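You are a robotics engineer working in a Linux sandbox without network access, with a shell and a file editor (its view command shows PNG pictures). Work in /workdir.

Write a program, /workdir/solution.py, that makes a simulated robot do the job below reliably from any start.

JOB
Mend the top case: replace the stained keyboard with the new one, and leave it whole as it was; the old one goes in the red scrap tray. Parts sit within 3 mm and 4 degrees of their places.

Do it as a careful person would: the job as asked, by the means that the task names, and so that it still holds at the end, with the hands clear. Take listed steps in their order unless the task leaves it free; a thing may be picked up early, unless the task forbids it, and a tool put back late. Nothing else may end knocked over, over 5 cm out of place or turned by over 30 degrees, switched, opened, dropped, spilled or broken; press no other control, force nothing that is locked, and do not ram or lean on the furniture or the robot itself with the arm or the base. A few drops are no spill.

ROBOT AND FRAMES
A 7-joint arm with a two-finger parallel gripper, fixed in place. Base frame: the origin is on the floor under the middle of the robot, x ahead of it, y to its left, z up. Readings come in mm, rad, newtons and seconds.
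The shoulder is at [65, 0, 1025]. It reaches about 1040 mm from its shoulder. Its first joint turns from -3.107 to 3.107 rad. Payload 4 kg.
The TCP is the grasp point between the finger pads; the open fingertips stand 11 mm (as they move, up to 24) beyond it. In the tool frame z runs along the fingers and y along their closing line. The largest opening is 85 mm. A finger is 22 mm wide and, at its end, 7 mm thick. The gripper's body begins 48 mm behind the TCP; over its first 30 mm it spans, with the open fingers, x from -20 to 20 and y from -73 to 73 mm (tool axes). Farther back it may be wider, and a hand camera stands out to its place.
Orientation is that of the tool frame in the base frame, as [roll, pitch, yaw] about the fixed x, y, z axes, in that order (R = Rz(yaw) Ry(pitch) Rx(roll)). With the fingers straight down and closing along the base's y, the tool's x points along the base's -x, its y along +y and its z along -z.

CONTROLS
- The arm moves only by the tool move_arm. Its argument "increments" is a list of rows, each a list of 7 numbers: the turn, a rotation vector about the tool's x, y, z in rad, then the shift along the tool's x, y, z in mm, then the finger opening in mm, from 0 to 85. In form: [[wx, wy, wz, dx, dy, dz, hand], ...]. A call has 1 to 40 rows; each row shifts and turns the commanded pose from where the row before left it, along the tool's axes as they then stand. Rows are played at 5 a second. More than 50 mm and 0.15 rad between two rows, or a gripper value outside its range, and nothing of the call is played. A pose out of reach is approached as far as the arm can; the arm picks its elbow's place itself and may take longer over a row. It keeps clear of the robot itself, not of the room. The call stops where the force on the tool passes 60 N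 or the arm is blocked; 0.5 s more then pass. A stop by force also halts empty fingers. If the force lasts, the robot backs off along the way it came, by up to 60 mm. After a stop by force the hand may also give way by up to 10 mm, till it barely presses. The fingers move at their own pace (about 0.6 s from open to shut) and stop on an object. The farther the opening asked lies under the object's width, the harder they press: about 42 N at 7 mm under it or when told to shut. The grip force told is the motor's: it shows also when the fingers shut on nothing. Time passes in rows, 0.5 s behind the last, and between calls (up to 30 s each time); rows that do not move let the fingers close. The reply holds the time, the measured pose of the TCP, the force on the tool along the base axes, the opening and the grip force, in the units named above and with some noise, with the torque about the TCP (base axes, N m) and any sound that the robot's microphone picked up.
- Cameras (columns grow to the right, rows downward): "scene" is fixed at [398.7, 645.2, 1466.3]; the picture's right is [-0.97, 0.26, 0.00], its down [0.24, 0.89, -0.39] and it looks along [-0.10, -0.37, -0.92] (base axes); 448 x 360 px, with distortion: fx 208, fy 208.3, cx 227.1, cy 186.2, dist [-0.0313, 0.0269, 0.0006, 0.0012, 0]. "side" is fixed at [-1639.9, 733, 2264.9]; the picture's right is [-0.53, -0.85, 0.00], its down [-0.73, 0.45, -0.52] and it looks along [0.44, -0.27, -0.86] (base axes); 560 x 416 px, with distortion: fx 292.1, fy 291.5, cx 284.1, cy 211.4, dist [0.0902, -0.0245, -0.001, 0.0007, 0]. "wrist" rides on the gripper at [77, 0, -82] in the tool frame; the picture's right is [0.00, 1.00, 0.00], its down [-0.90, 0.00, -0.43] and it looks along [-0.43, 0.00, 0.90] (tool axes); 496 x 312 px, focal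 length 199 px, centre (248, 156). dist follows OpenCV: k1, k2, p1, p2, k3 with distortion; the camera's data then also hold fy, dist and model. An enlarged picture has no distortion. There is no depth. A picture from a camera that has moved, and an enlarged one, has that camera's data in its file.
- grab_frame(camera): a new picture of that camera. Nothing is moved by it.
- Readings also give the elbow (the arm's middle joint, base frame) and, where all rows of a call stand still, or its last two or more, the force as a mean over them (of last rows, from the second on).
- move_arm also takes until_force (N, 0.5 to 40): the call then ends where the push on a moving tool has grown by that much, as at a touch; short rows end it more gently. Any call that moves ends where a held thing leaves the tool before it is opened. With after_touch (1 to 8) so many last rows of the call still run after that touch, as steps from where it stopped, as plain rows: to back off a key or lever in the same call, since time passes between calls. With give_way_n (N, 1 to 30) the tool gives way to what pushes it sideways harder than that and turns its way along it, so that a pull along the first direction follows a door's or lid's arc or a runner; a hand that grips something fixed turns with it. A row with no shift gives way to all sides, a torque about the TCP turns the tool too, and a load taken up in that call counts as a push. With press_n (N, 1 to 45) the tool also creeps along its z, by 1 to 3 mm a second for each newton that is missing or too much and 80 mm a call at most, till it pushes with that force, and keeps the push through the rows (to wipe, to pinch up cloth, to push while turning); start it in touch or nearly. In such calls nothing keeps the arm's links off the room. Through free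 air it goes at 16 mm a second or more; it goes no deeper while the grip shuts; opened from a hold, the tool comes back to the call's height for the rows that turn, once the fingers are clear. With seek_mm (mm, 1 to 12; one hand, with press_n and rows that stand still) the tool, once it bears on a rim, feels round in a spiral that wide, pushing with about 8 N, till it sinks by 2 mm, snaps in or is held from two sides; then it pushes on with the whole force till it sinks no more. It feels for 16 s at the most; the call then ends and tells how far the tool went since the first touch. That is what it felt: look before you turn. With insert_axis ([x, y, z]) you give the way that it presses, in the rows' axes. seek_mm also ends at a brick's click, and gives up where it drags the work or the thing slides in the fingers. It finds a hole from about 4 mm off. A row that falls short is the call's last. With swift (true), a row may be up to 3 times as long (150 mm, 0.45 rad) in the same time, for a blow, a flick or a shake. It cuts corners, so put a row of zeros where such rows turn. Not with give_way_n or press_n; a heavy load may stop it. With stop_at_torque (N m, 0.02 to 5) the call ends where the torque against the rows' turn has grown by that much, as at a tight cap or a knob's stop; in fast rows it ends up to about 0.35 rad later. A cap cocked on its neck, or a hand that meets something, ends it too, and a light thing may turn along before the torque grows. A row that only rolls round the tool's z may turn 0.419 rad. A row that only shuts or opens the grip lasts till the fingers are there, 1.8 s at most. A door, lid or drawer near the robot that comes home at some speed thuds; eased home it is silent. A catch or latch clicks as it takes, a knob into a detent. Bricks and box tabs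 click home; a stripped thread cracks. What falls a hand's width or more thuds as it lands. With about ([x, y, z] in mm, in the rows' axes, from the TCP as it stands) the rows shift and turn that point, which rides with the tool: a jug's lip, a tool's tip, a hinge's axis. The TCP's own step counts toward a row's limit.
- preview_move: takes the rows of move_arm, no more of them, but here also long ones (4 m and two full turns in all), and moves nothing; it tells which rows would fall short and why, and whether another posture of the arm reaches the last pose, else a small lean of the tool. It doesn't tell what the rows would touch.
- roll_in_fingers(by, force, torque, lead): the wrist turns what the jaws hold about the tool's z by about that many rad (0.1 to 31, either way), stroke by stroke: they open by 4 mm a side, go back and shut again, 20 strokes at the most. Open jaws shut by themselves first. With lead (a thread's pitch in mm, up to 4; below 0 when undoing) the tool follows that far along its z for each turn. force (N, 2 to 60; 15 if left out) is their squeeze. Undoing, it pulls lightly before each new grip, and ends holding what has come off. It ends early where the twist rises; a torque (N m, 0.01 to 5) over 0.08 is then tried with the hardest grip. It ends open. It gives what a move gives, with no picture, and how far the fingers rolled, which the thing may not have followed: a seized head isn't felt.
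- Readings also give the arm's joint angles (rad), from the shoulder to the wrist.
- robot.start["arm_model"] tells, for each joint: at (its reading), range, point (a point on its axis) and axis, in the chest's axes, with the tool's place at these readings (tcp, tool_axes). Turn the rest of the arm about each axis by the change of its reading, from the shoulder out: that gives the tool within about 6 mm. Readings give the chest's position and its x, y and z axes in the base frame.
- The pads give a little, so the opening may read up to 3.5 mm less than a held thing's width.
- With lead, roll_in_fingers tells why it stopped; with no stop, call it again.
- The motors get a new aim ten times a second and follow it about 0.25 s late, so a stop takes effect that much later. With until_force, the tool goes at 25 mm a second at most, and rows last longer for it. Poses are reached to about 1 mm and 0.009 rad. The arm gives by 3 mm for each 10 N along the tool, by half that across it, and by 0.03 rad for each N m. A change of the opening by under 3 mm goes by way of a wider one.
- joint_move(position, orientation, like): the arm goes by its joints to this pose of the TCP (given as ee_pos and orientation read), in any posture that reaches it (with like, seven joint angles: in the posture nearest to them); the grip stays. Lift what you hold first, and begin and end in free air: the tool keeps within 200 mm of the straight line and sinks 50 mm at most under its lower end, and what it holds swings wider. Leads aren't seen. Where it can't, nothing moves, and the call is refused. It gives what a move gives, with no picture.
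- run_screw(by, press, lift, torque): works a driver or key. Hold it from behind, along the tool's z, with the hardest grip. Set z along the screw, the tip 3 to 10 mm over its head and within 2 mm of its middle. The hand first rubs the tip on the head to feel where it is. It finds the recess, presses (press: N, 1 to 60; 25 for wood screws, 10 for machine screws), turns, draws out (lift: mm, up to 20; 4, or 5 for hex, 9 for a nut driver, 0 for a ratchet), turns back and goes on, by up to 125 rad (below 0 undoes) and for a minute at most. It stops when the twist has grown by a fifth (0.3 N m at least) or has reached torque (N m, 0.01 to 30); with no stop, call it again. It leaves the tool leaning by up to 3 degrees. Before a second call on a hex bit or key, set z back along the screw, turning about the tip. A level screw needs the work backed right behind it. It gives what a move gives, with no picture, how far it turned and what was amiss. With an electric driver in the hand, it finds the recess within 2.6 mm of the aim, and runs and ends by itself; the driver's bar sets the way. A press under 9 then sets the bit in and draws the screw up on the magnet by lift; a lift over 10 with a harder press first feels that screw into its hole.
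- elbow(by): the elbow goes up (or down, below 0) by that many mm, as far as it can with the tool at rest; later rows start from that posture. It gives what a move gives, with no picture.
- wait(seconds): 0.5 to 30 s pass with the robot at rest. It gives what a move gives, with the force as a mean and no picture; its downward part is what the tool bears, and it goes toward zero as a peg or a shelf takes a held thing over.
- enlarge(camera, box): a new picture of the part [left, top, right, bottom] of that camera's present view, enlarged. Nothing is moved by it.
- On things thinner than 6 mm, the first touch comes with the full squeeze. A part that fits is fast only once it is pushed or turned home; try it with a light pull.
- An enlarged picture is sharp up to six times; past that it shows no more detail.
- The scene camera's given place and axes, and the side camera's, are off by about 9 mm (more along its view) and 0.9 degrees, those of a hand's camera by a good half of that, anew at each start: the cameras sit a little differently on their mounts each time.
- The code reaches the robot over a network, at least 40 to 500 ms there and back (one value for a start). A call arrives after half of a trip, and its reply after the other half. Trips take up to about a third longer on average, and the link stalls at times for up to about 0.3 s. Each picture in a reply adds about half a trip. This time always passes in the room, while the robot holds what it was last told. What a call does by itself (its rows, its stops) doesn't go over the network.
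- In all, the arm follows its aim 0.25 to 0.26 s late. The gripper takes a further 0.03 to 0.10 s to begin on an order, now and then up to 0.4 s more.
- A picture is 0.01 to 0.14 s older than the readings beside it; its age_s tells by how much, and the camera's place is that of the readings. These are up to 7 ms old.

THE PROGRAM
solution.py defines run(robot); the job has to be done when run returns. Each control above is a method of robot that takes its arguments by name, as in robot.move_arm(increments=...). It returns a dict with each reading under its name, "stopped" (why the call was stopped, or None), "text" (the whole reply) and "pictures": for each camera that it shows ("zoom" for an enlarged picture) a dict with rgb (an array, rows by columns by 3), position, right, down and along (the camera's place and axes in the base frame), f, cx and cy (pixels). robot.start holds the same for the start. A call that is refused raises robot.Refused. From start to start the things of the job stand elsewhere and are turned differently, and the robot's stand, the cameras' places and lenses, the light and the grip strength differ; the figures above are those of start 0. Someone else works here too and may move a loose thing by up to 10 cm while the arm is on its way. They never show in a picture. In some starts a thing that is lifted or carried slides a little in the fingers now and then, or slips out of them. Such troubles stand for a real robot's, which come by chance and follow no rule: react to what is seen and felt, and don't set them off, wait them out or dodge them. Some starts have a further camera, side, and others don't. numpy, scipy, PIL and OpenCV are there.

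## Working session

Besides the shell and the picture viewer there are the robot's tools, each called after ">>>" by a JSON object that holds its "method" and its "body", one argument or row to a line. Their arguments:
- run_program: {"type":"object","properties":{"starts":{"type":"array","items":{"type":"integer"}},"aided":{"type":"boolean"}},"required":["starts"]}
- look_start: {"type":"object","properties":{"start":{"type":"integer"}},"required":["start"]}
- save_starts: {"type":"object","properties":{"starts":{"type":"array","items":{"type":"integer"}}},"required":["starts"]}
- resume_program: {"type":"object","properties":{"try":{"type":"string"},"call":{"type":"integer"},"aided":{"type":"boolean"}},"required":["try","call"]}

Start 0 reads:
clock: 0.0
ee_pos: [-33.6, 374.8, 1093.2]
orientation: [3.142, 0.0, -3.14]
wrist_force: [0.7, -0.2, -0.5]
wrist_torque: [0.0, 0.02, 0.0]
width: 85.3
finger_force: 0.1
joint angles: [1.529, 0.195, -0.353, 1.501, 0.068, 1.456, 1.258]
elbow: [68.1, 82.3, 1438.0]
chest position: [-0.2, -0.0, 1024.9]
chest axes: [[1.0, 0.0004, 0.0], [-0.0004, 1.0, 0.0], [0.0, 0.0, 1.0]]
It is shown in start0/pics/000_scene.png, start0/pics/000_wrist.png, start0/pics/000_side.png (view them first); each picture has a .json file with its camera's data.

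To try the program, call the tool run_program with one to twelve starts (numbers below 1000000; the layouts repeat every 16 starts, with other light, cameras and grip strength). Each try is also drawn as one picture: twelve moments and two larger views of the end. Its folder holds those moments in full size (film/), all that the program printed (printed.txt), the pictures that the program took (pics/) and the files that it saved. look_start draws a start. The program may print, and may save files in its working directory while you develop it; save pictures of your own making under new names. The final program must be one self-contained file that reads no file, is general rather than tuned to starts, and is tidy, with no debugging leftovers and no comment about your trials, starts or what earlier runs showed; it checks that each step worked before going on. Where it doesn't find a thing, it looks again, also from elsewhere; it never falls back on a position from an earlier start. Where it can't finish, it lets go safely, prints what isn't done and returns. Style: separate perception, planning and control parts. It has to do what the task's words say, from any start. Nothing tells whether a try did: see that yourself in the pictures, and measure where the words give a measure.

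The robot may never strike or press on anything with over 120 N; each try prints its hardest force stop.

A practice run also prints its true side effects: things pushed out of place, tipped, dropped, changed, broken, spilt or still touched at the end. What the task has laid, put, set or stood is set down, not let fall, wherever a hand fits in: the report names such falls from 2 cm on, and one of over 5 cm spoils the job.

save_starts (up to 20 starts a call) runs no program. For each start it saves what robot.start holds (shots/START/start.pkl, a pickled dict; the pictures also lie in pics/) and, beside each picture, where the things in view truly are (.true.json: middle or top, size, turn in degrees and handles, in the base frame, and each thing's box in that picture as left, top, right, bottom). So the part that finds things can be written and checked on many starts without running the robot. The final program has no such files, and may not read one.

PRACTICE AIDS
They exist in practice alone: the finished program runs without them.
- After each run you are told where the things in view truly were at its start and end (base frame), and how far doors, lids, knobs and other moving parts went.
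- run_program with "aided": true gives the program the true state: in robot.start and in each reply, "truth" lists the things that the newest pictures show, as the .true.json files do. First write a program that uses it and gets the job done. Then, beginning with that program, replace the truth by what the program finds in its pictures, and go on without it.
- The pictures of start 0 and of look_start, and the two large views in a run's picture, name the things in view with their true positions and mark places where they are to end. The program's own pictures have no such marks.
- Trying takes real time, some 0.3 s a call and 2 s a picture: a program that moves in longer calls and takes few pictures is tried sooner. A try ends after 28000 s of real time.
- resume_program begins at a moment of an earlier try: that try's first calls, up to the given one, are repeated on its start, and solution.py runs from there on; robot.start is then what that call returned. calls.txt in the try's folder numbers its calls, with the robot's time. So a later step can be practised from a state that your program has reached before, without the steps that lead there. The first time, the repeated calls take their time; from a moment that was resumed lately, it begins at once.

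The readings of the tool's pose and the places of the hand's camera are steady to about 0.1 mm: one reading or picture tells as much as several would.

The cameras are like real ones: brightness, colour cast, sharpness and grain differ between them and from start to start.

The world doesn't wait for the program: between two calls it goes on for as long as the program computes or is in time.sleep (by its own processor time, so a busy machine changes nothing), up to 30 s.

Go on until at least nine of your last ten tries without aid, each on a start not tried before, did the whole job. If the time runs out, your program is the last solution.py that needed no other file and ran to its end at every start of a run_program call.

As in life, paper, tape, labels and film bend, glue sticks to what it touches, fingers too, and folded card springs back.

```bash
cd /workdir; ls -laR . | head -50; for f in start0/pics/*.json; do echo $f; cat $f; echo; done; nproc; python3 -V
```

```text
.:
total 16
drwxr-xr-x  4 agent agent 4096 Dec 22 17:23 .
drwxr-xr-x 22 root  root  4096 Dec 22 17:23 ..
drwxr-xr-x  2 agent agent 4096 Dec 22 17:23 pics
drwxr-xr-x  3 agent agent 4096 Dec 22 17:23 start0

./pics:
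total 8
drwxr-xr-x 2 agent agent 4096 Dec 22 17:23 .
drwxr-xr-x 4 agent agent 4096 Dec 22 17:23 ..

./start0:
total 12
drwxr-xr-x 3 agent agent 4096 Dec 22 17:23 .
drwxr-xr-x 4 agent agent 4096 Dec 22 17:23 ..
drwxr-xr-x 2 agent agent 4096 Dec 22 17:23 pics

./start0/pics:
total 784
drwxr-xr-x 2 agent agent   4096 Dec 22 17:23 .
drwxr-xr-x 3 agent agent   4096 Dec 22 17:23 ..
-rw-r--r-- 1 agent agent    273 Jan  1  1970 000_scene.json
-rw-r--r-- 1 agent agent 244659 Jan  1  1970 000_scene.png
-rw-r--r-- 1 agent agent    275 Jan  1  1970 000_side.json
-rw-r--r-- 1 agent agent 328282 Jan  1  1970 000_side.png
-rw-r--r-- 1 agent agent    190 Jan  1  1970 000_wrist.json
-rw-r--r-- 1 agent agent 203647 Jan  1  1970 000_wrist.png
start0/pics/000_scene.json
{"position": [398.7, 645.2, 1466.3], "right": [-0.9659, 0.259, 0.0], "down": [0.2388, 0.8903, -0.3878], "along": [-0.1004, -0.3745, -0.9218], "f": 208.0, "cx": 227.1, "cy": 186.2, "fy": 208.3, "dist": [-0.0313, 0.0269, 0.0006, 0.0012, 0], "model": "radial", "age_s": 0.121}
start0/pics/000_side.json
{"position": [-1639.9, 733.0, 2264.9], "right": [-0.5304, -0.8477, 0.0], "down": [-0.7252, 0.4537, -0.518], "along": [0.4391, -0.2747, -0.8554], "f": 292.1, "cx": 284.1, "cy": 211.4, "fy": 291.5, "dist": [0.0902, -0.0245, -0.001, 0.0007, 0], "model": "radial", "age_s": 0.13}
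start0/pics/000_wrist.json
{"position": [-110.7, 374.6, 1175.2], "right": [-0.0005, 1.0, -0.0], "down": [0.9028, 0.0004, 0.43], "along": [0.4301, 0.0002, -0.9028], "f": 198.6, "cx": 248.0, "cy": 156.0, "age_s": 0.126}
2
Python 3.13.15
```

View /workdir/start0/pics/000_scene.png

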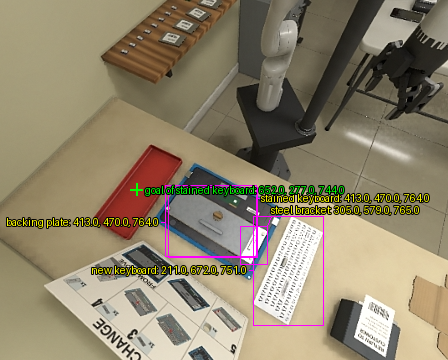

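View /workdir/start0/pics/000_wrist.png

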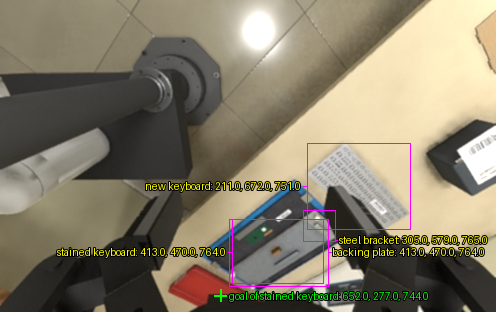

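View /workdir/start0/pics/000_side.png

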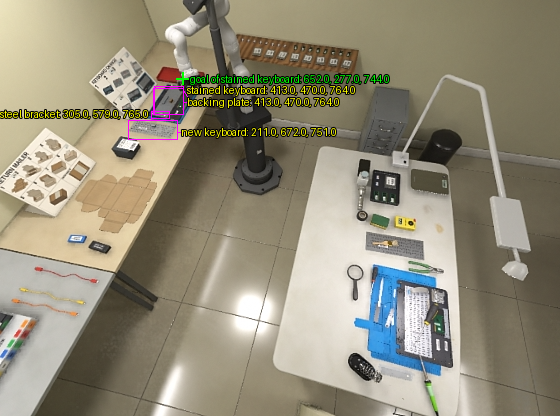

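>>> {"method": "save_starts", "body": {
  "starts": [0,1,2,3,4,5,6,7,8,9,10,11,12,13,14,15]
}}

```text
shots/0: start.pkl, pics/000_scene.true.json, pics/000_wrist.true.json, pics/000_side.true.json
shots/1: start.pkl, pics/000_scene.true.json, pics/000_wrist.true.json, pics/000_side.true.json
shots/2: start.pkl, pics/000_scene.true.json, pics/000_wrist.true.json, pics/000_side.true.json
shots/3: start.pkl, pics/000_scene.true.json, pics/000_wrist.true.json, pics/000_side.true.json
shots/4: start.pkl, pics/000_scene.true.json, pics/000_wrist.true.json, pics/000_side.true.json
shots/5: start.pkl, pics/000_scene.true.json, pics/000_wrist.true.json, pics/000_side.true.json
shots/6: start.pkl, pics/000_scene.true.json, pics/000_wrist.true.json, pics/000_side.true.json
shots/7: start.pkl, pics/000_scene.true.json, pics/000_wrist.true.json, pics/000_side.true.json
shots/8: start.pkl, pics/000_scene.true.json, pics/000_wrist.true.json, pics/000_side.true.json
shots/9: start.pkl, pics/000_scene.true.json, pics/000_wrist.true.json, pics/000_side.true.json
shots/10: start.pkl, pics/000_scene.true.json, pics/000_wrist.true.json, pics/000_side.true.json
shots/11: start.pkl, pics/000_scene.true.json, pics/000_wrist.true.json, pics/000_side.true.json
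shots/12: start.pkl, pics/000_scene.true.json, pics/000_wrist.true.json, pics/000_side.true.json
shots/13: start.pkl, pics/000_scene.true.json, pics/000_wrist.true.json, pics/000_side.true.json
shots/14: start.pkl, pics/000_scene.true.json, pics/000_wrist.true.json, pics/000_side.true.json
shots/15: start.pkl, pics/000_scene.true.json, pics/000_wrist.true.json, pics/000_side.true.json
```

>>> {"method": "look_start", "body": {
  "start": 1
}}

```text
clock: 0.0
ee_pos: [420.3, 137.9, 1042.8]
orientation: [-3.141, 0.002, -3.141]
wrist_force: [0.0, 0.1, 0.4]
wrist_torque: [-0.03, 0.02, -0.01]
width: 85.4
finger_force: 0.1
joint angles: [-0.346, 0.326, -0.951, 1.625, 0.272, 1.33, 2.496]
elbow: [181.7, -51.8, 1427.7]
chest position: [0.0, 0.1, 1024.8]
chest axes: [[1.0, -0.0002, 0.0], [0.0002, 1.0, 0.0], [0.0, 0.0, 1.0]]
pictures: runs/002_start1/pics/000_scene.png, runs/002_start1/pics/000_wrist.png, runs/002_start1/pics/000_side.png
```

```bash
cd /workdir; ls shots/0 shots/0/pics; cat shots/0/pics/000_scene.true.json; echo; python3 -c "
import pickle
d=pickle.load(open('shots/0/start.pkl','rb'))
for k,v in d.items():
    if k=='pictures':
        for c,p in v.items(): print(c,{a:(b if a!='rgb' else b.shape) for a,b in p.items()})
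    else: print(k,v)
"; pip list 2>/dev/null
```

```text
shots/0:
pics
start.pkl

shots/0/pics:
000_scene.json
000_scene.png
000_scene.true.json
000_side.json
000_side.png
000_side.true.json
000_wrist.json
000_wrist.png
000_wrist.true.json
{"time_s": 0.0, "things": [{"name": "new keyboard", "centre": [211.0, 672.0, 751.0], "size": [310.0, 116.0, 21.0], "yaw": 46.0, "tilt": 0, "foot_top_z": [740.0, 761.0], "box": [253, 216, 323, 325]}, {"name": "backing plate", "centre": [413.0, 470.0, 764.0], "size": [342.0, 112.0, 11.0], "yaw": -45.0, "tilt": 0, "foot_top_z": [758.0, 770.0], "box": [165, 185, 256, 256]}, {"name": "steel bracket", "centre": [305.0, 579.0, 765.0], "size": [40.0, 120.0, 11.0], "yaw": -45.0, "tilt": 0, "foot_top_z": [760.0, 771.0], "box": [240, 226, 267, 264]}, {"name": "stained keyboard", "centre": [413.0, 470.0, 764.0], "size": [310.0, 116.0, 21.0], "yaw": -45.0, "tilt": 0, "foot_top_z": [753.0, 774.0], "box": [168, 187, 257, 257]}, {"name": "red scrap tray", "top": [652.0, 277.0, 744.0], "size": [146.0, 340.0], "yaw": -42.0}]}
stopped None
text clock: 0.0
ee_pos: [-33.6, 374.8, 1093.2]
orientation: [3.142, 0.0, -3.14]
wrist_force: [0.7, -0.2, -0.5]
wrist_torque: [0.0, 0.02, 0.0]
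width: 85.3
finger_force: 0.1
joint angles: [1.529, 0.195, -0.353, 1.501, 0.068, 1.456, 1.258]
elbow: [68.1, 82.3, 1438.0]
chest position: [-0.2, -0.0, 1024.9]
chest axes: [[1.0, 0.0004, 0.0], [-0.0004, 1.0, 0.0], [0.0, 0.0, 1.0]]
clock 0.0
ee_pos [-33.6, 374.8, 1093.2]
orientation [3.142, 0.0, -3.14]
wrist_force [0.7, -0.2, -0.5]
wrist_torque [0.0, 0.02, 0.0]
width 85.3
finger_force 0.1
joint angles [1.529, 0.195, -0.353, 1.501, 0.068, 1.456, 1.258]
elbow [68.1, 82.3, 1438.0]
chest position [-0.2, -0.0, 1024.9]
chest axes [[1.0, 0.0004, 0.0], [-0.0004, 1.0, 0.0], [0.0, 0.0, 1.0]]
scene {'position': array([ 398.7,  645.2, 1466.3]), 'right': array([-0.9659,  0.259 ,  0.    ]), 'down': array([ 0.2388,  0.8903, -0.3878]), 'along': array([-0.1004, -0.3745, -0.9218]), 'f': 208.0, 'cx': 227.1, 'cy': 186.2, 'fy': 208.3, 'dist': array([-0.0313,  0.0269,  0.0006,  0.0012,  0.    ]), 'model': 'radial', 'age_s': 0.121, 'rgb': (360, 448, 3)}
wrist {'position': array([-110.7,  374.6, 1175.2]), 'right': array([-5.e-04,  1.e+00, -0.e+00]), 'down': array([9.028e-01, 4.000e-04, 4.300e-01]), 'along': array([ 4.301e-01,  2.000e-04, -9.028e-01]), 'f': 198.6, 'cx': 248.0, 'cy': 156.0, 'age_s': 0.126, 'rgb': (312, 496, 3)}
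side {'position': array([-1639.9,   733. ,  2264.9]), 'right': array([-0.5304, -0.8477,  0.    ]), 'down': array([-0.7252,  0.4537, -0.518 ]), 'along': array([ 0.4391, -0.2747, -0.8554]), 'f': 292.1, 'cx': 284.1, 'cy': 211.4, 'fy': 291.5, 'dist': array([ 0.0902, -0.0245, -0.001 ,  0.0007,  0.    ]), 'model': 'radial', 'age_s': 0.13, 'rgb': (416, 560, 3)}
arm_model {'at': [1.52873, 0.19565, -0.35343, 1.50098, 0.06807, 1.4563, 1.25873], 'range': [[-3.05433, 3.05433], [-2.19911, 2.19911], [-3.05433, 3.05433], [0.03491, 2.53073], [-3.05433, 3.05433], [-2.04204, 2.04204], [-3.05433, 3.05433]], 'point': [[60.0, 0.0, -128.4], [65.4, -0.2, 0.0], [73.5, 40.4, 206.4], [69.1, 79.3, 413.2], [-0.7, 274.4, 389.9], [-33.2, 374.5, 377.9], [-33.4, 374.6, 210.5]], 'axis': [[0.0, 0.0, 1.0], [-0.9991, 0.042, 0.0], [-0.0082, -0.1942, -0.9809], [-0.9517, -0.2997, 0.0673], [0.3057, -0.9453, 0.1135], [-0.9515, -0.3078, -0.0002], [0.0, -0.0008, 1.0]], 'slides': [False, False, False, False, False, False, False], 'tcp': [-33.4, 374.7, 68.4], 'tool_axes': [[-1.0, -0.0007, 0.0], [-0.0007, 1.0, 0.0008], [0.0, 0.0008, -1.0]]}
```

View /workdir/runs/002_start1/pics/000_scene.png

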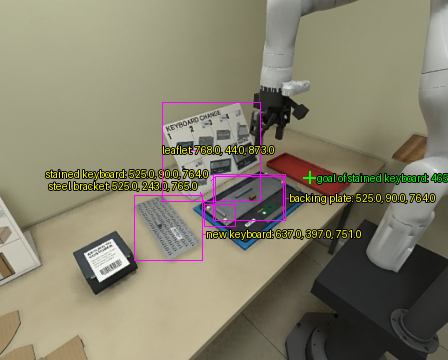

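View /workdir/runs/002_start1/pics/000_wrist.png

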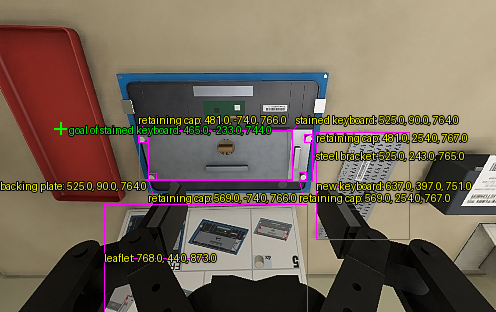

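```bash
cd /workdir; python3 -c "
import pickle,json,glob
for s in range(16):
    d=pickle.load(open(f'shots/{s}/start.pkl','rb'))
    print('==',s,d['ee_pos'],d['orientation'],d['chest position'],list(d['pictures']), d['joint angles'])
    for c,p in d['pictures'].items(): print('   cam',c,p['position'],p['along'],p['f'],p['rgb'].shape)
    seen=set()
    for f in sorted(glob.glob(f'shots/{s}/pics/*.true.json')):
        for t in json.load(open(f))['things']:
            t.pop('box',None)
            k=json.dumps(t)
            if k not in seen:
                seen.add(k); print('  ',' '.join(str(v) for v in t.values()))
"
python3 - <<'E'
import pickle,numpy as np,cv2
for cam in ['scene','wrist']:
  for half in range(2):
    ims=[]
    for s in range(half*8,half*8+8):
        d=pickle.load(open(f'/workdir/shots/{s}/start.pkl','rb'))
        im=d['pictures'][cam]['rgb']
        c=np.zeros((400,520,3),np.uint8); h,w=im.shape[:2]; c[:min(h,400),:min(w,520)]=im[:400,:520]
        cv2.putText(c,str(s),(5,25),0,1,(255,0,0),2)
        ims.append(c)
    ims.append(np.zeros_like(c))
    M=np.vstack([np.hstack(ims[i*3:i*3+3]) for i in range(3)])
    cv2.imwrite(f'/workdir/pics/m_{cam}{half}.png',M[:,:,::-1])
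E
```

```text
== 0 [-33.6, 374.8, 1093.2] [3.142, 0.0, -3.14] [-0.2, -0.0, 1024.9] ['scene', 'wrist', 'side'] [1.529, 0.195, -0.353, 1.501, 0.068, 1.456, 1.258]
   cam scene [ 398.7  645.2 1466.3] [-0.1004 -0.3745 -0.9218] 208.0 (360, 448, 3)
   cam wrist [-110.7  374.6 1175.2] [ 4.301e-01  2.000e-04 -9.028e-01] 198.6 (312, 496, 3)
   cam side [-1639.9   733.   2264.9] [ 0.4391 -0.2747 -0.8554] 292.1 (416, 560, 3)
   new keyboard [211.0, 672.0, 751.0] [310.0, 116.0, 21.0] 46.0 0 [740.0, 761.0]
   backing plate [413.0, 470.0, 764.0] [342.0, 112.0, 11.0] -45.0 0 [758.0, 770.0]
   steel bracket [305.0, 579.0, 765.0] [40.0, 120.0, 11.0] -45.0 0 [760.0, 771.0]
   stained keyboard [413.0, 470.0, 764.0] [310.0, 116.0, 21.0] -45.0 0 [753.0, 774.0]
   red scrap tray [652.0, 277.0, 744.0] [146.0, 340.0] -42.0
== 1 [420.3, 137.9, 1042.8] [-3.141, 0.002, -3.141] [0.0, 0.1, 1024.8] ['scene', 'wrist', 'side'] [-0.346, 0.326, -0.951, 1.625, 0.272, 1.33, 2.496]
   cam scene [  57.8  642.9 1310.8] [ 0.6058 -0.5581 -0.567 ] 235.8 (360, 448, 3)
   cam wrist [ 343.6  137.9 1123.5] [ 0.4304  0.0017 -0.9027] 198.6 (312, 496, 3)
   cam side [-1138.9  1850.4  1927.7] [ 0.2955 -0.5759 -0.7622] 260.5 (416, 560, 3)
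   new keyboard [637.0, 397.0, 751.0] [310.0, 116.0, 21.0] 173.0 0 [740.0, 761.0]
   backing plate [525.0, 90.0, 764.0] [342.0, 112.0, 11.0] -90.0 0 [758.0, 770.0]
   steel bracket [525.0, 243.0, 765.0] [40.0, 120.0, 11.0] -90.0 0 [760.0, 771.0]
   retaining cap [481.0, 254.0, 767.0] [12.0, 12.0, 11.0] -90.0 0 [762.0, 773.0]
   retaining cap [569.0, 254.0, 767.0] [12.0, 12.0, 11.0] -90.0 0 [762.0, 773.0]
   retaining cap [481.0, -74.0, 766.0] [12.0, 12.0, 11.0] -90.0 0 [760.0, 771.0]
   retaining cap [569.0, -74.0, 766.0] [12.0, 12.0, 11.0] -90.0 0 [760.0, 771.0]
   stained keyboard [525.0, 90.0, 764.0] [310.0, 116.0, 21.0] -90.0 0 [753.0, 774.0]
   red scrap tray [465.0, -233.0, 744.0] [146.0, 340.0] -92.0
   leaflet [768.0, 44.0, 873.0] [420.0, 193.0, 265.0] -88.0 0 [740.0, 1005.0]
== 2 [151.6, 434.4, 991.7] [-3.142, 0.0, -3.141] [-0.0, 0.0, 1024.8] ['scene', 'wrist', 'side'] [1.354, 0.368, -0.007, 1.581, 0.002, 1.192, 1.78]
   cam scene [ 399.6  498.7 1465.3] [-0.0278 -0.0995 -0.9946] 220.9 (360, 448, 3)
   cam wrist [  74.8  434.1 1073.6] [ 4.283e-01  5.000e-04 -9.036e-01] 198.6 (312, 496, 3)
   cam side [-2263.2   538.1  2117.9] [ 0.6874 -0.1496 -0.7107] 338.0 (416, 560, 3)
   new keyboard [192.0, 685.0, 751.0] [310.0, 116.0, 21.0] -113.0 0 [740.0, 761.0]
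   backing plate [449.0, 506.0, 764.0] [342.0, 112.0, 11.0] -45.0 0 [758.0, 770.0]
   steel bracket [341.0, 614.0, 765.0] [40.0, 120.0, 11.0] -45.0 0 [760.0, 771.0]
   retaining cap [534.0, 359.0, 766.0] [12.0, 12.0, 11.0] -45.0 0 [760.0, 771.0]
   retaining cap [596.0, 421.0, 766.0] [12.0, 12.0, 11.0] -45.0 0 [760.0, 771.0]
   stained keyboard [449.0, 506.0, 764.0] [310.0, 116.0, 21.0] -45.0 0 [753.0, 774.0]
   red scrap tray [624.0, 252.0, 744.0] [146.0, 340.0] -55.0
== 3 [362.5, -298.2, 1013.5] [-3.142, 0.0, 3.141] [0.1, -0.1, 1024.9] ['scene', 'wrist', 'side'] [-0.745, 0.307, 0.049, 1.597, -0.016, 1.237, -2.346]
   cam scene [  55.1  640.7 1311. ] [ 0.3994 -0.7331 -0.5506] 239.7 (360, 448, 3)
   cam wrist [ 285.4 -298.3 1095.4] [ 0.43    0.0013 -0.9028] 198.6 (312, 496, 3)
   cam side [-205.2 1949.3 1955.3] [-0.1859 -0.7472 -0.638 ] 293.4 (416, 560, 3)
   new keyboard [581.0, 305.0, 751.0] [310.0, 116.0, 21.0] -9.0 0 [740.0, 761.0]
   backing plate [525.0, -10.0, 764.0] [342.0, 112.0, 11.0] -90.0 0 [758.0, 770.0]
   steel bracket [525.0, 143.0, 765.0] [40.0, 120.0, 11.0] -90.0 0 [760.0, 771.0]
   retaining cap [481.0, 154.0, 767.0] [12.0, 12.0, 11.0] -90.0 0 [762.0, 773.0]
   retaining cap [569.0, 154.0, 767.0] [12.0, 12.0, 11.0] -90.0 0 [762.0, 773.0]
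   retaining cap [481.0, -174.0, 766.0] [12.0, 12.0, 11.0] -90.0 0 [760.0, 771.0]
   retaining cap [569.0, -174.0, 766.0] [12.0, 12.0, 11.0] -90.0 0 [760.0, 771.0]
   stained keyboard [525.0, -10.0, 764.0] [310.0, 116.0, 21.0] -90.0 0 [753.0, 774.0]
   red scrap tray [457.0, -316.0, 744.0] [146.0, 340.0] -94.0
   red scrap tray [457.0, -316.0, 752.0] [155.0, 350.0, 24.0] -94.0 0 [740.0, 764.0]
== 4 [392.1, 336.9, 1005.2] [3.142, 0.0, -3.141] [0.0, 0.1, 1024.7] ['scene', 'wrist', 'side'] [0.7, 0.429, -0.136, 1.447, 0.059, 1.269, 2.3]
   cam scene [ 399.6  647.2 1465.6] [-0.0341 -0.2215 -0.9746] 243.1 (360, 448, 3)
   cam wrist [ 315.3  337.1 1087.2] [ 4.317e-01  8.000e-04 -9.020e-01] 198.6 (312, 496, 3)
   cam side [-2204.    423.9  1555.1] [ 0.768  -0.1967 -0.6095] 305.6 (416, 560, 3)
   new keyboard [171.0, 660.0, 751.0] [310.0, 116.0, 21.0] -118.0 0 [740.0, 761.0]
   backing plate [414.0, 470.0, 764.0] [342.0, 112.0, 11.0] -45.0 0 [758.0, 770.0]
   steel bracket [305.0, 578.0, 765.0] [40.0, 120.0, 11.0] -45.0 0 [760.0, 771.0]
   retaining cap [267.0, 555.0, 767.0] [12.0, 12.0, 11.0] -45.0 0 [762.0, 773.0]
   retaining cap [329.0, 617.0, 767.0] [12.0, 12.0, 11.0] -45.0 0 [762.0, 773.0]
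   retaining cap [499.0, 323.0, 766.0] [12.0, 12.0, 11.0] -45.0 0 [760.0, 771.0]
   retaining cap [561.0, 385.0, 766.0] [12.0, 12.0, 11.0] -45.0 0 [760.0, 771.0]
   stained keyboard [414.0, 470.0, 764.0] [310.0, 116.0, 21.0] -45.0 0 [753.0, 774.0]
   red scrap tray [607.0, 206.0, 744.0] [146.0, 340.0] -50.0
   red scrap tray [607.0, 206.0, 752.0] [155.0, 350.0, 24.0] -50.0 0 [740.0, 764.0]
   leaflet [627.0, 636.0, 873.0] [420.0, 193.0, 265.0] -41.0 0 [740.0, 1005.0]
== 5 [306.2, 343.0, 1021.3] [-3.142, 0.0, -3.141] [-0.0, -0.0, 1024.7] ['scene', 'wrist', 'side'] [0.927, 0.298, -0.024, 1.585, 0.007, 1.258, 2.187]
   cam scene [  57.8 -493.5 1310.2] [ 0.6132  0.505  -0.6074] 198.5 (360, 448, 3)
   cam wrist [ 229.1  342.8 1103.3] [ 4.301e-01 -1.000e-04 -9.027e-01] 198.6 (312, 496, 3)
   cam side [-1395.8  1205.4  2212.2] [ 0.4123 -0.263  -0.8723] 222.5 (416, 560, 3)
   new keyboard [534.0, 358.0, 751.0] [310.0, 116.0, 21.0] 180.0 0 [740.0, 761.0]
   backing plate [525.0, 40.0, 764.0] [342.0, 112.0, 11.0] -90.0 0 [758.0, 770.0]
   steel bracket [525.0, 193.0, 765.0] [40.0, 120.0, 11.0] -90.0 0 [760.0, 771.0]
   retaining cap [481.0, 204.0, 767.0] [12.0, 12.0, 11.0] -90.0 0 [762.0, 773.0]
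   retaining cap [569.0, 204.0, 767.0] [12.0, 12.0, 11.0] -90.0 0 [762.0, 773.0]
   retaining cap [481.0, -124.0, 766.0] [12.0, 12.0, 11.0] -90.0 0 [760.0, 771.0]
   retaining cap [569.0, -124.0, 766.0] [12.0, 12.0, 11.0] -90.0 0 [760.0, 771.0]
   stained keyboard [525.0, 40.0, 764.0] [310.0, 116.0, 21.0] -90.0 0 [753.0, 774.0]
   red scrap tray [465.0, -303.0, 744.0] [146.0, 340.0] -85.0
   address label [555.0, 560.0, 815.0] [76.0, 114.0, 0.0] -90.0 0 [814.0, 816.0]
   label feeder [581.0, 560.0, 777.0] [120.0, 118.0, 75.0] -90.0 0 [740.0, 815.0]
== 6 [262.4, 400.9, 1003.3] [-3.142, 0.0, -3.141] [0.0, 0.1, 1024.8] ['scene', 'wrist', 'side'] [1.091, 0.372, -0.014, 1.538, 0.005, 1.234, 2.037]
   cam scene [ 400.5  647.6 1305.4] [ 0.0365 -0.1948 -0.9802] 173.8 (360, 448, 3)
   cam wrist [ 185.4  400.6 1085.3] [ 4.303e-01  5.000e-04 -9.027e-01] 198.6 (312, 496, 3)
   cam side [-1632.5  1098.1  1951.2] [ 0.5141 -0.5555 -0.6536] 335.9 (416, 560, 3)
   new keyboard [196.0, 669.0, 751.0] [310.0, 116.0, 21.0] 59.0 0 [740.0, 761.0]
   backing plate [484.0, 470.0, 764.0] [342.0, 112.0, 11.0] -45.0 0 [758.0, 770.0]
   steel bracket [376.0, 579.0, 765.0] [40.0, 120.0, 11.0] -45.0 0 [760.0, 771.0]
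   retaining cap [337.0, 555.0, 767.0] [12.0, 12.0, 11.0] -45.0 0 [762.0, 773.0]
   retaining cap [399.0, 617.0, 767.0] [12.0, 12.0, 11.0] -45.0 0 [762.0, 773.0]
   retaining cap [569.0, 323.0, 766.0] [12.0, 12.0, 11.0] -45.0 0 [760.0, 771.0]
   retaining cap [631.0, 386.0, 766.0] [12.0, 12.0, 11.0] -45.0 0 [760.0, 771.0]
   stained keyboard [484.0, 470.0, 764.0] [310.0, 116.0, 21.0] -45.0 0 [753.0, 774.0]
   red scrap tray [690.0, 200.0, 744.0] [146.0, 340.0] -44.0
== 7 [327.3, 322.9, 1017.9] [-3.141, 0.0, 3.141] [-0.0, -0.1, 1024.7] ['scene', 'wrist', 'side'] [0.846, 0.293, -0.038, 1.602, 0.012, 1.246, 2.255]
   cam scene [  57.8  647.8 1308.1] [ 0.6076 -0.1716 -0.7755] 228.9 (360, 448, 3)
   cam wrist [ 250.7  322.7 1099.8] [ 4.298e-01 -5.000e-04 -9.029e-01] 198.6 (312, 496, 3)
   cam side [-1374.2  1157.7  2107.9] [ 0.3771 -0.5819 -0.7205] 301.5 (416, 560, 3)
   new keyboard [300.0, 683.0, 751.0] [310.0, 116.0, 21.0] 42.0 0 [740.0, 761.0]
   backing plate [484.0, 400.0, 764.0] [342.0, 112.0, 11.0] -45.0 0 [758.0, 770.0]
   steel bracket [376.0, 508.0, 765.0] [40.0, 120.0, 11.0] -45.0 0 [760.0, 771.0]
   retaining cap [337.0, 485.0, 767.0] [12.0, 12.0, 11.0] -45.0 0 [762.0, 773.0]
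   retaining cap [399.0, 547.0, 767.0] [12.0, 12.0, 11.0] -45.0 0 [762.0, 773.0]
   retaining cap [569.0, 253.0, 766.0] [12.0, 12.0, 11.0] -45.0 0 [760.0, 771.0]
   retaining cap [631.0, 315.0, 766.0] [12.0, 12.0, 11.0] -45.0 0 [760.0, 771.0]
   stained keyboard [484.0, 400.0, 764.0] [310.0, 116.0, 21.0] -45.0 0 [753.0, 774.0]
   red scrap tray [698.0, 115.0, 744.0] [146.0, 340.0] -54.0
== 8 [318.5, 362.0, 1065.1] [3.141, 0.0, -3.141] [0.0, 0.1, 1024.7] ['scene', 'wrist', 'side'] [0.927, 0.326, -0.03, 1.401, 0.009, 1.414, 2.185]
   cam scene [ 398.4  498.1 1465.5] [-0.1217 -0.1531 -0.9807] 203.5 (360, 448, 3)
   cam wrist [ 241.2  362.1 1147. ] [ 0.4301  0.0014 -0.9028] 198.6 (312, 496, 3)
   cam side [-1513.2  1052.8  2100.2] [ 0.4302 -0.4924 -0.7566] 318.8 (416, 560, 3)
   new keyboard [221.0, 648.0, 751.0] [310.0, 116.0, 21.0] 56.0 0 [740.0, 761.0]
   backing plate [484.0, 470.0, 764.0] [342.0, 112.0, 11.0] -45.0 0 [758.0, 770.0]
   steel bracket [376.0, 579.0, 765.0] [40.0, 120.0, 11.0] -45.0 0 [760.0, 771.0]
   retaining cap [337.0, 555.0, 767.0] [12.0, 12.0, 11.0] -45.0 0 [762.0, 773.0]
   retaining cap [399.0, 617.0, 767.0] [12.0, 12.0, 11.0] -45.0 0 [762.0, 773.0]
   retaining cap [569.0, 323.0, 766.0] [12.0, 12.0, 11.0] -45.0 0 [760.0, 771.0]
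   stained keyboard [484.0, 470.0, 764.0] [310.0, 116.0, 21.0] -45.0 0 [753.0, 774.0]
   red scrap tray [676.0, 215.0, 744.0] [146.0, 340.0] -46.0
== 9 [327.8, 322.4, 1009.5] [-3.142, 0.0, -3.141] [0.1, -0.1, 1024.8] ['scene', 'wrist', 'side'] [0.846, 0.3, -0.037, 1.621, 0.012, 1.22, 2.257]
   cam scene [ 397.   494.6 1466.8] [-0.2313 -0.4209 -0.8771] 187.7 (360, 448, 3)
   cam wrist [ 251.1  321.9 1091.5] [ 0.4298 -0.     -0.9029] 198.6 (312, 496, 3)
   cam side [-1329.5   981.6  2240.1] [ 0.3459 -0.5106 -0.7871] 313.5 (416, 560, 3)
   new keyboard [184.0, 511.0, 751.0] [310.0, 116.0, 21.0] 55.0 0 [740.0, 761.0]
   backing plate [449.0, 364.0, 764.0] [342.0, 112.0, 11.0] -45.0 0 [758.0, 770.0]
   steel bracket [341.0, 472.0, 765.0] [40.0, 120.0, 11.0] -45.0 0 [760.0, 771.0]
   retaining cap [302.0, 449.0, 767.0] [12.0, 12.0, 11.0] -45.0 0 [762.0, 773.0]
   retaining cap [364.0, 511.0, 767.0] [12.0, 12.0, 11.0] -45.0 0 [762.0, 773.0]
   retaining cap [534.0, 217.0, 766.0] [12.0, 12.0, 11.0] -45.0 0 [760.0, 771.0]
   retaining cap [596.0, 280.0, 766.0] [12.0, 12.0, 11.0] -45.0 0 [760.0, 771.0]
   stained keyboard [449.0, 364.0, 764.0] [310.0, 116.0, 21.0] -45.0 0 [753.0, 774.0]
   red scrap tray [638.0, 71.0, 744.0] [146.0, 340.0] -42.0
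   leaflet [649.0, 521.0, 873.0] [420.0, 193.0, 265.0] -49.0 0 [740.0, 1005.0]
== 10 [102.0, 448.4, 1014.7] [-3.141, 0.0, -3.141] [-0.2, 0.1, 1024.8] ['scene', 'wrist', 'side'] [1.429, 0.368, -0.066, 1.506, 0.024, 1.269, 1.644]
   cam scene [ 399.3  646.2 1465.9] [-0.0565 -0.302  -0.9516] 239.4 (360, 448, 3)
   cam wrist [  25.1  448.2 1096.7] [ 0.4297  0.     -0.903 ] 198.6 (312, 496, 3)
   cam side [-2049.5  -148.   1902.2] [ 0.6198  0.1373 -0.7727] 240.0 (416, 560, 3)
   new keyboard [114.0, 633.0, 751.0] [310.0, 116.0, 21.0] 51.0 0 [740.0, 761.0]
   backing plate [378.0, 435.0, 764.0] [342.0, 112.0, 11.0] -45.0 0 [758.0, 770.0]
   steel bracket [270.0, 543.0, 765.0] [40.0, 120.0, 11.0] -45.0 0 [760.0, 771.0]
   retaining cap [231.0, 520.0, 767.0] [12.0, 12.0, 11.0] -45.0 0 [762.0, 773.0]
   retaining cap [293.0, 582.0, 767.0] [12.0, 12.0, 11.0] -45.0 0 [762.0, 773.0]
   retaining cap [463.0, 288.0, 766.0] [12.0, 12.0, 11.0] -45.0 0 [760.0, 771.0]
   retaining cap [525.0, 350.0, 766.0] [12.0, 12.0, 11.0] -45.0 0 [760.0, 771.0]
   stained keyboard [378.0, 435.0, 764.0] [310.0, 116.0, 21.0] -45.0 0 [753.0, 774.0]
   red scrap tray [600.0, 179.0, 744.0] [146.0, 340.0] -43.0
   address label [31.0, 824.0, 815.0] [76.0, 114.0, 0.0] -45.0 0 [814.0, 816.0]
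== 11 [81.1, 439.2, 1041.4] [3.142, 0.0, 3.142] [0.1, -0.0, 1024.9] ['scene', 'wrist', 'side'] [1.494, 0.325, -0.037, 1.48, 0.012, 1.337, 1.611]
   cam scene [ 399.7 -489.6 1310.7] [-0.0202  0.8185 -0.5741] 198.1 (360, 448, 3)
   cam wrist [   4.   438.7 1123.3] [ 4.308e-01 -2.000e-04 -9.025e-01] 198.6 (312, 496, 3)
   cam side [-2049.3   173.   1772.3] [ 0.6882 -0.0401 -0.7244] 255.0 (416, 560, 3)
   new keyboard [190.0, 565.0, 751.0] [310.0, 116.0, 21.0] -126.0 0 [740.0, 761.0]
   backing plate [484.0, 400.0, 764.0] [342.0, 112.0, 11.0] -45.0 0 [758.0, 770.0]
   steel bracket [376.0, 508.0, 765.0] [40.0, 120.0, 11.0] -45.0 0 [760.0, 771.0]
   retaining cap [337.0, 485.0, 767.0] [12.0, 12.0, 11.0] -45.0 0 [762.0, 773.0]
   retaining cap [399.0, 547.0, 767.0] [12.0, 12.0, 11.0] -45.0 0 [762.0, 773.0]
   stained keyboard [484.0, 400.0, 764.0] [310.0, 116.0, 21.0] -45.0 0 [753.0, 774.0]
   red scrap tray [689.0, 142.0, 744.0] [146.0, 340.0] -45.0
   address label [138.0, 788.0, 815.0] [76.0, 114.0, 0.0] -45.0 0 [814.0, 816.0]
== 12 [450.8, 90.4, 1094.1] [-3.141, 0.0, 3.141] [-0.1, -0.1, 1024.8] ['scene', 'wrist', 'side'] [-0.564, 0.436, -1.216, 1.438, 0.408, 1.546, 2.512]
   cam scene [  53.4  502.6 1305.9] [ 0.2668  0.2069 -0.9413] 158.1 (360, 448, 3)
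   cam wrist [ 374.1   90.4 1176. ] [ 0.4311  0.0015 -0.9023] 198.6 (312, 496, 3)
   cam side [-1255.2  1374.1  2123.9] [ 0.2964 -0.6605 -0.6899] 294.3 (416, 560, 3)
   new keyboard [97.0, 697.0, 751.0] [310.0, 116.0, 21.0] -113.0 0 [740.0, 761.0]
   backing plate [378.0, 506.0, 764.0] [342.0, 112.0, 11.0] -45.0 0 [758.0, 770.0]
   steel bracket [270.0, 614.0, 765.0] [40.0, 120.0, 11.0] -45.0 0 [760.0, 771.0]
   retaining cap [463.0, 359.0, 766.0] [12.0, 12.0, 11.0] -45.0 0 [760.0, 771.0]
   retaining cap [525.0, 421.0, 766.0] [12.0, 12.0, 11.0] -45.0 0 [760.0, 771.0]
   stained keyboard [378.0, 506.0, 764.0] [310.0, 116.0, 21.0] -45.0 0 [753.0, 774.0]
   red scrap tray [593.0, 237.0, 744.0] [146.0, 340.0] -39.0
   red scrap tray [593.0, 237.0, 752.0] [155.0, 350.0, 24.0] -39.0 0 [740.0, 764.0]
   wireless card [573.0, -247.0, 901.0] [30.0, 22.0, 3.0] -38.0 0 [900.0, 903.0]
   wireless card [538.0, -283.0, 901.0] [30.0, 22.0, 3.0] -45.0 0 [900.0, 903.0]
== 13 [477.2, 259.7, 1034.6] [-3.142, 0.0, 3.141] [0.1, -0.1, 1024.7] ['scene', 'wrist', 'side'] [0.321, 0.482, -0.387, 1.302, 0.178, 1.391, 2.442]
   cam scene [ 218.4 -490.9 1309.2] [-0.1242  0.7157 -0.6873] 193.3 (360, 448, 3)
   cam wrist [ 400.7  259.5 1116.6] [ 4.309e-01  5.000e-04 -9.024e-01] 198.6 (312, 496, 3)
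   cam side [-1628.5  1101.6  1946.2] [ 0.5139 -0.5565 -0.6528] 332.6 (416, 560, 3)
   new keyboard [193.0, 705.0, 751.0] [310.0, 116.0, 21.0] 44.0 0 [740.0, 761.0]
   backing plate [484.0, 470.0, 764.0] [342.0, 112.0, 11.0] -45.0 0 [758.0, 770.0]
   steel bracket [376.0, 579.0, 765.0] [40.0, 120.0, 11.0] -45.0 0 [760.0, 771.0]
   retaining cap [337.0, 555.0, 767.0] [12.0, 12.0, 11.0] -45.0 0 [762.0, 773.0]
   retaining cap [399.0, 617.0, 767.0] [12.0, 12.0, 11.0] -45.0 0 [762.0, 773.0]
   retaining cap [569.0, 323.0, 766.0] [12.0, 12.0, 11.0] -45.0 0 [760.0, 771.0]
   retaining cap [631.0, 386.0, 766.0] [12.0, 12.0, 11.0] -45.0 0 [760.0, 771.0]
   stained keyboard [484.0, 470.0, 764.0] [310.0, 116.0, 21.0] -45.0 0 [753.0, 774.0]
   red scrap tray [679.0, 197.0, 744.0] [146.0, 340.0] -49.0
   red scrap tray [679.0, 197.0, 752.0] [155.0, 350.0, 24.0] -49.0 0 [740.0, 764.0]
== 14 [369.1, 360.7, 988.9] [3.14, 0.0, -3.141] [-0.1, -0.3, 1024.9] ['scene', 'wrist', 'side'] [0.845, 0.44, -0.021, 1.478, 0.009, 1.222, 2.274]
   cam scene [ 398.1 -489.3 1311.3] [-0.152   0.839  -0.5225] 210.3 (360, 448, 3)
   cam wrist [ 291.7  360.8 1070.8] [ 0.431   0.0032 -0.9024] 198.6 (312, 496, 3)
   cam side [-1662.5   202.9  2258.6] [ 0.4572 -0.0251 -0.889 ] 218.2 (416, 560, 3)
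   new keyboard [231.0, 552.0, 751.0] [310.0, 116.0, 21.0] 40.0 0 [740.0, 761.0]
   backing plate [484.0, 400.0, 764.0] [342.0, 112.0, 11.0] -45.0 0 [758.0, 770.0]
   steel bracket [376.0, 508.0, 765.0] [40.0, 120.0, 11.0] -45.0 0 [760.0, 771.0]
   retaining cap [337.0, 485.0, 767.0] [12.0, 12.0, 11.0] -45.0 0 [762.0, 773.0]
   retaining cap [399.0, 547.0, 767.0] [12.0, 12.0, 11.0] -45.0 0 [762.0, 773.0]
   retaining cap [569.0, 253.0, 766.0] [12.0, 12.0, 11.0] -45.0 0 [760.0, 771.0]
   retaining cap [631.0, 315.0, 766.0] [12.0, 12.0, 11.0] -45.0 0 [760.0, 771.0]
   stained keyboard [484.0, 400.0, 764.0] [310.0, 116.0, 21.0] -45.0 0 [753.0, 774.0]
   red scrap tray [664.0, 108.0, 744.0] [146.0, 340.0] -46.0
   leaflet [606.0, 619.0, 873.0] [420.0, 193.0, 265.0] -39.0 0 [740.0, 1005.0]
== 15 [423.1, 238.5, 1093.8] [3.142, 0.0, -3.141] [-0.0, 0.1, 1025.0] ['scene', 'wrist', 'side'] [0.367, 0.311, -0.304, 1.347, 0.091, 1.497, 2.478]
   cam scene [  56.9  649.1 1467.3] [ 0.5398 -0.0698 -0.8389] 202.3 (360, 448, 3)
   cam wrist [ 346.   238.6 1175.9] [ 4.298e-01  1.000e-04 -9.029e-01] 198.6 (312, 496, 3)
   cam side [-1508.4  1184.4  2160.2] [ 0.3897 -0.535  -0.7496] 313.7 (416, 560, 3)
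   new keyboard [205.0, 802.0, 751.0] [310.0, 116.0, 21.0] -135.0 0 [740.0, 761.0]
   backing plate [378.0, 506.0, 764.0] [342.0, 112.0, 11.0] -45.0 0 [758.0, 770.0]
   steel bracket [270.0, 614.0, 765.0] [40.0, 120.0, 11.0] -45.0 0 [760.0, 771.0]
   retaining cap [293.0, 653.0, 767.0] [12.0, 12.0, 11.0] -45.0 0 [762.0, 773.0]
   retaining cap [463.0, 359.0, 766.0] [12.0, 12.0, 11.0] -45.0 0 [760.0, 771.0]
   retaining cap [525.0, 421.0, 766.0] [12.0, 12.0, 11.0] -45.0 0 [760.0, 771.0]
   stained keyboard [378.0, 506.0, 764.0] [310.0, 116.0, 21.0] -45.0 0 [753.0, 774.0]
   red scrap tray [580.0, 216.0, 744.0] [146.0, 340.0] -65.0
   red scrap tray [580.0, 216.0, 752.0] [155.0, 350.0, 24.0] -65.0 0 [740.0, 764.0]
```

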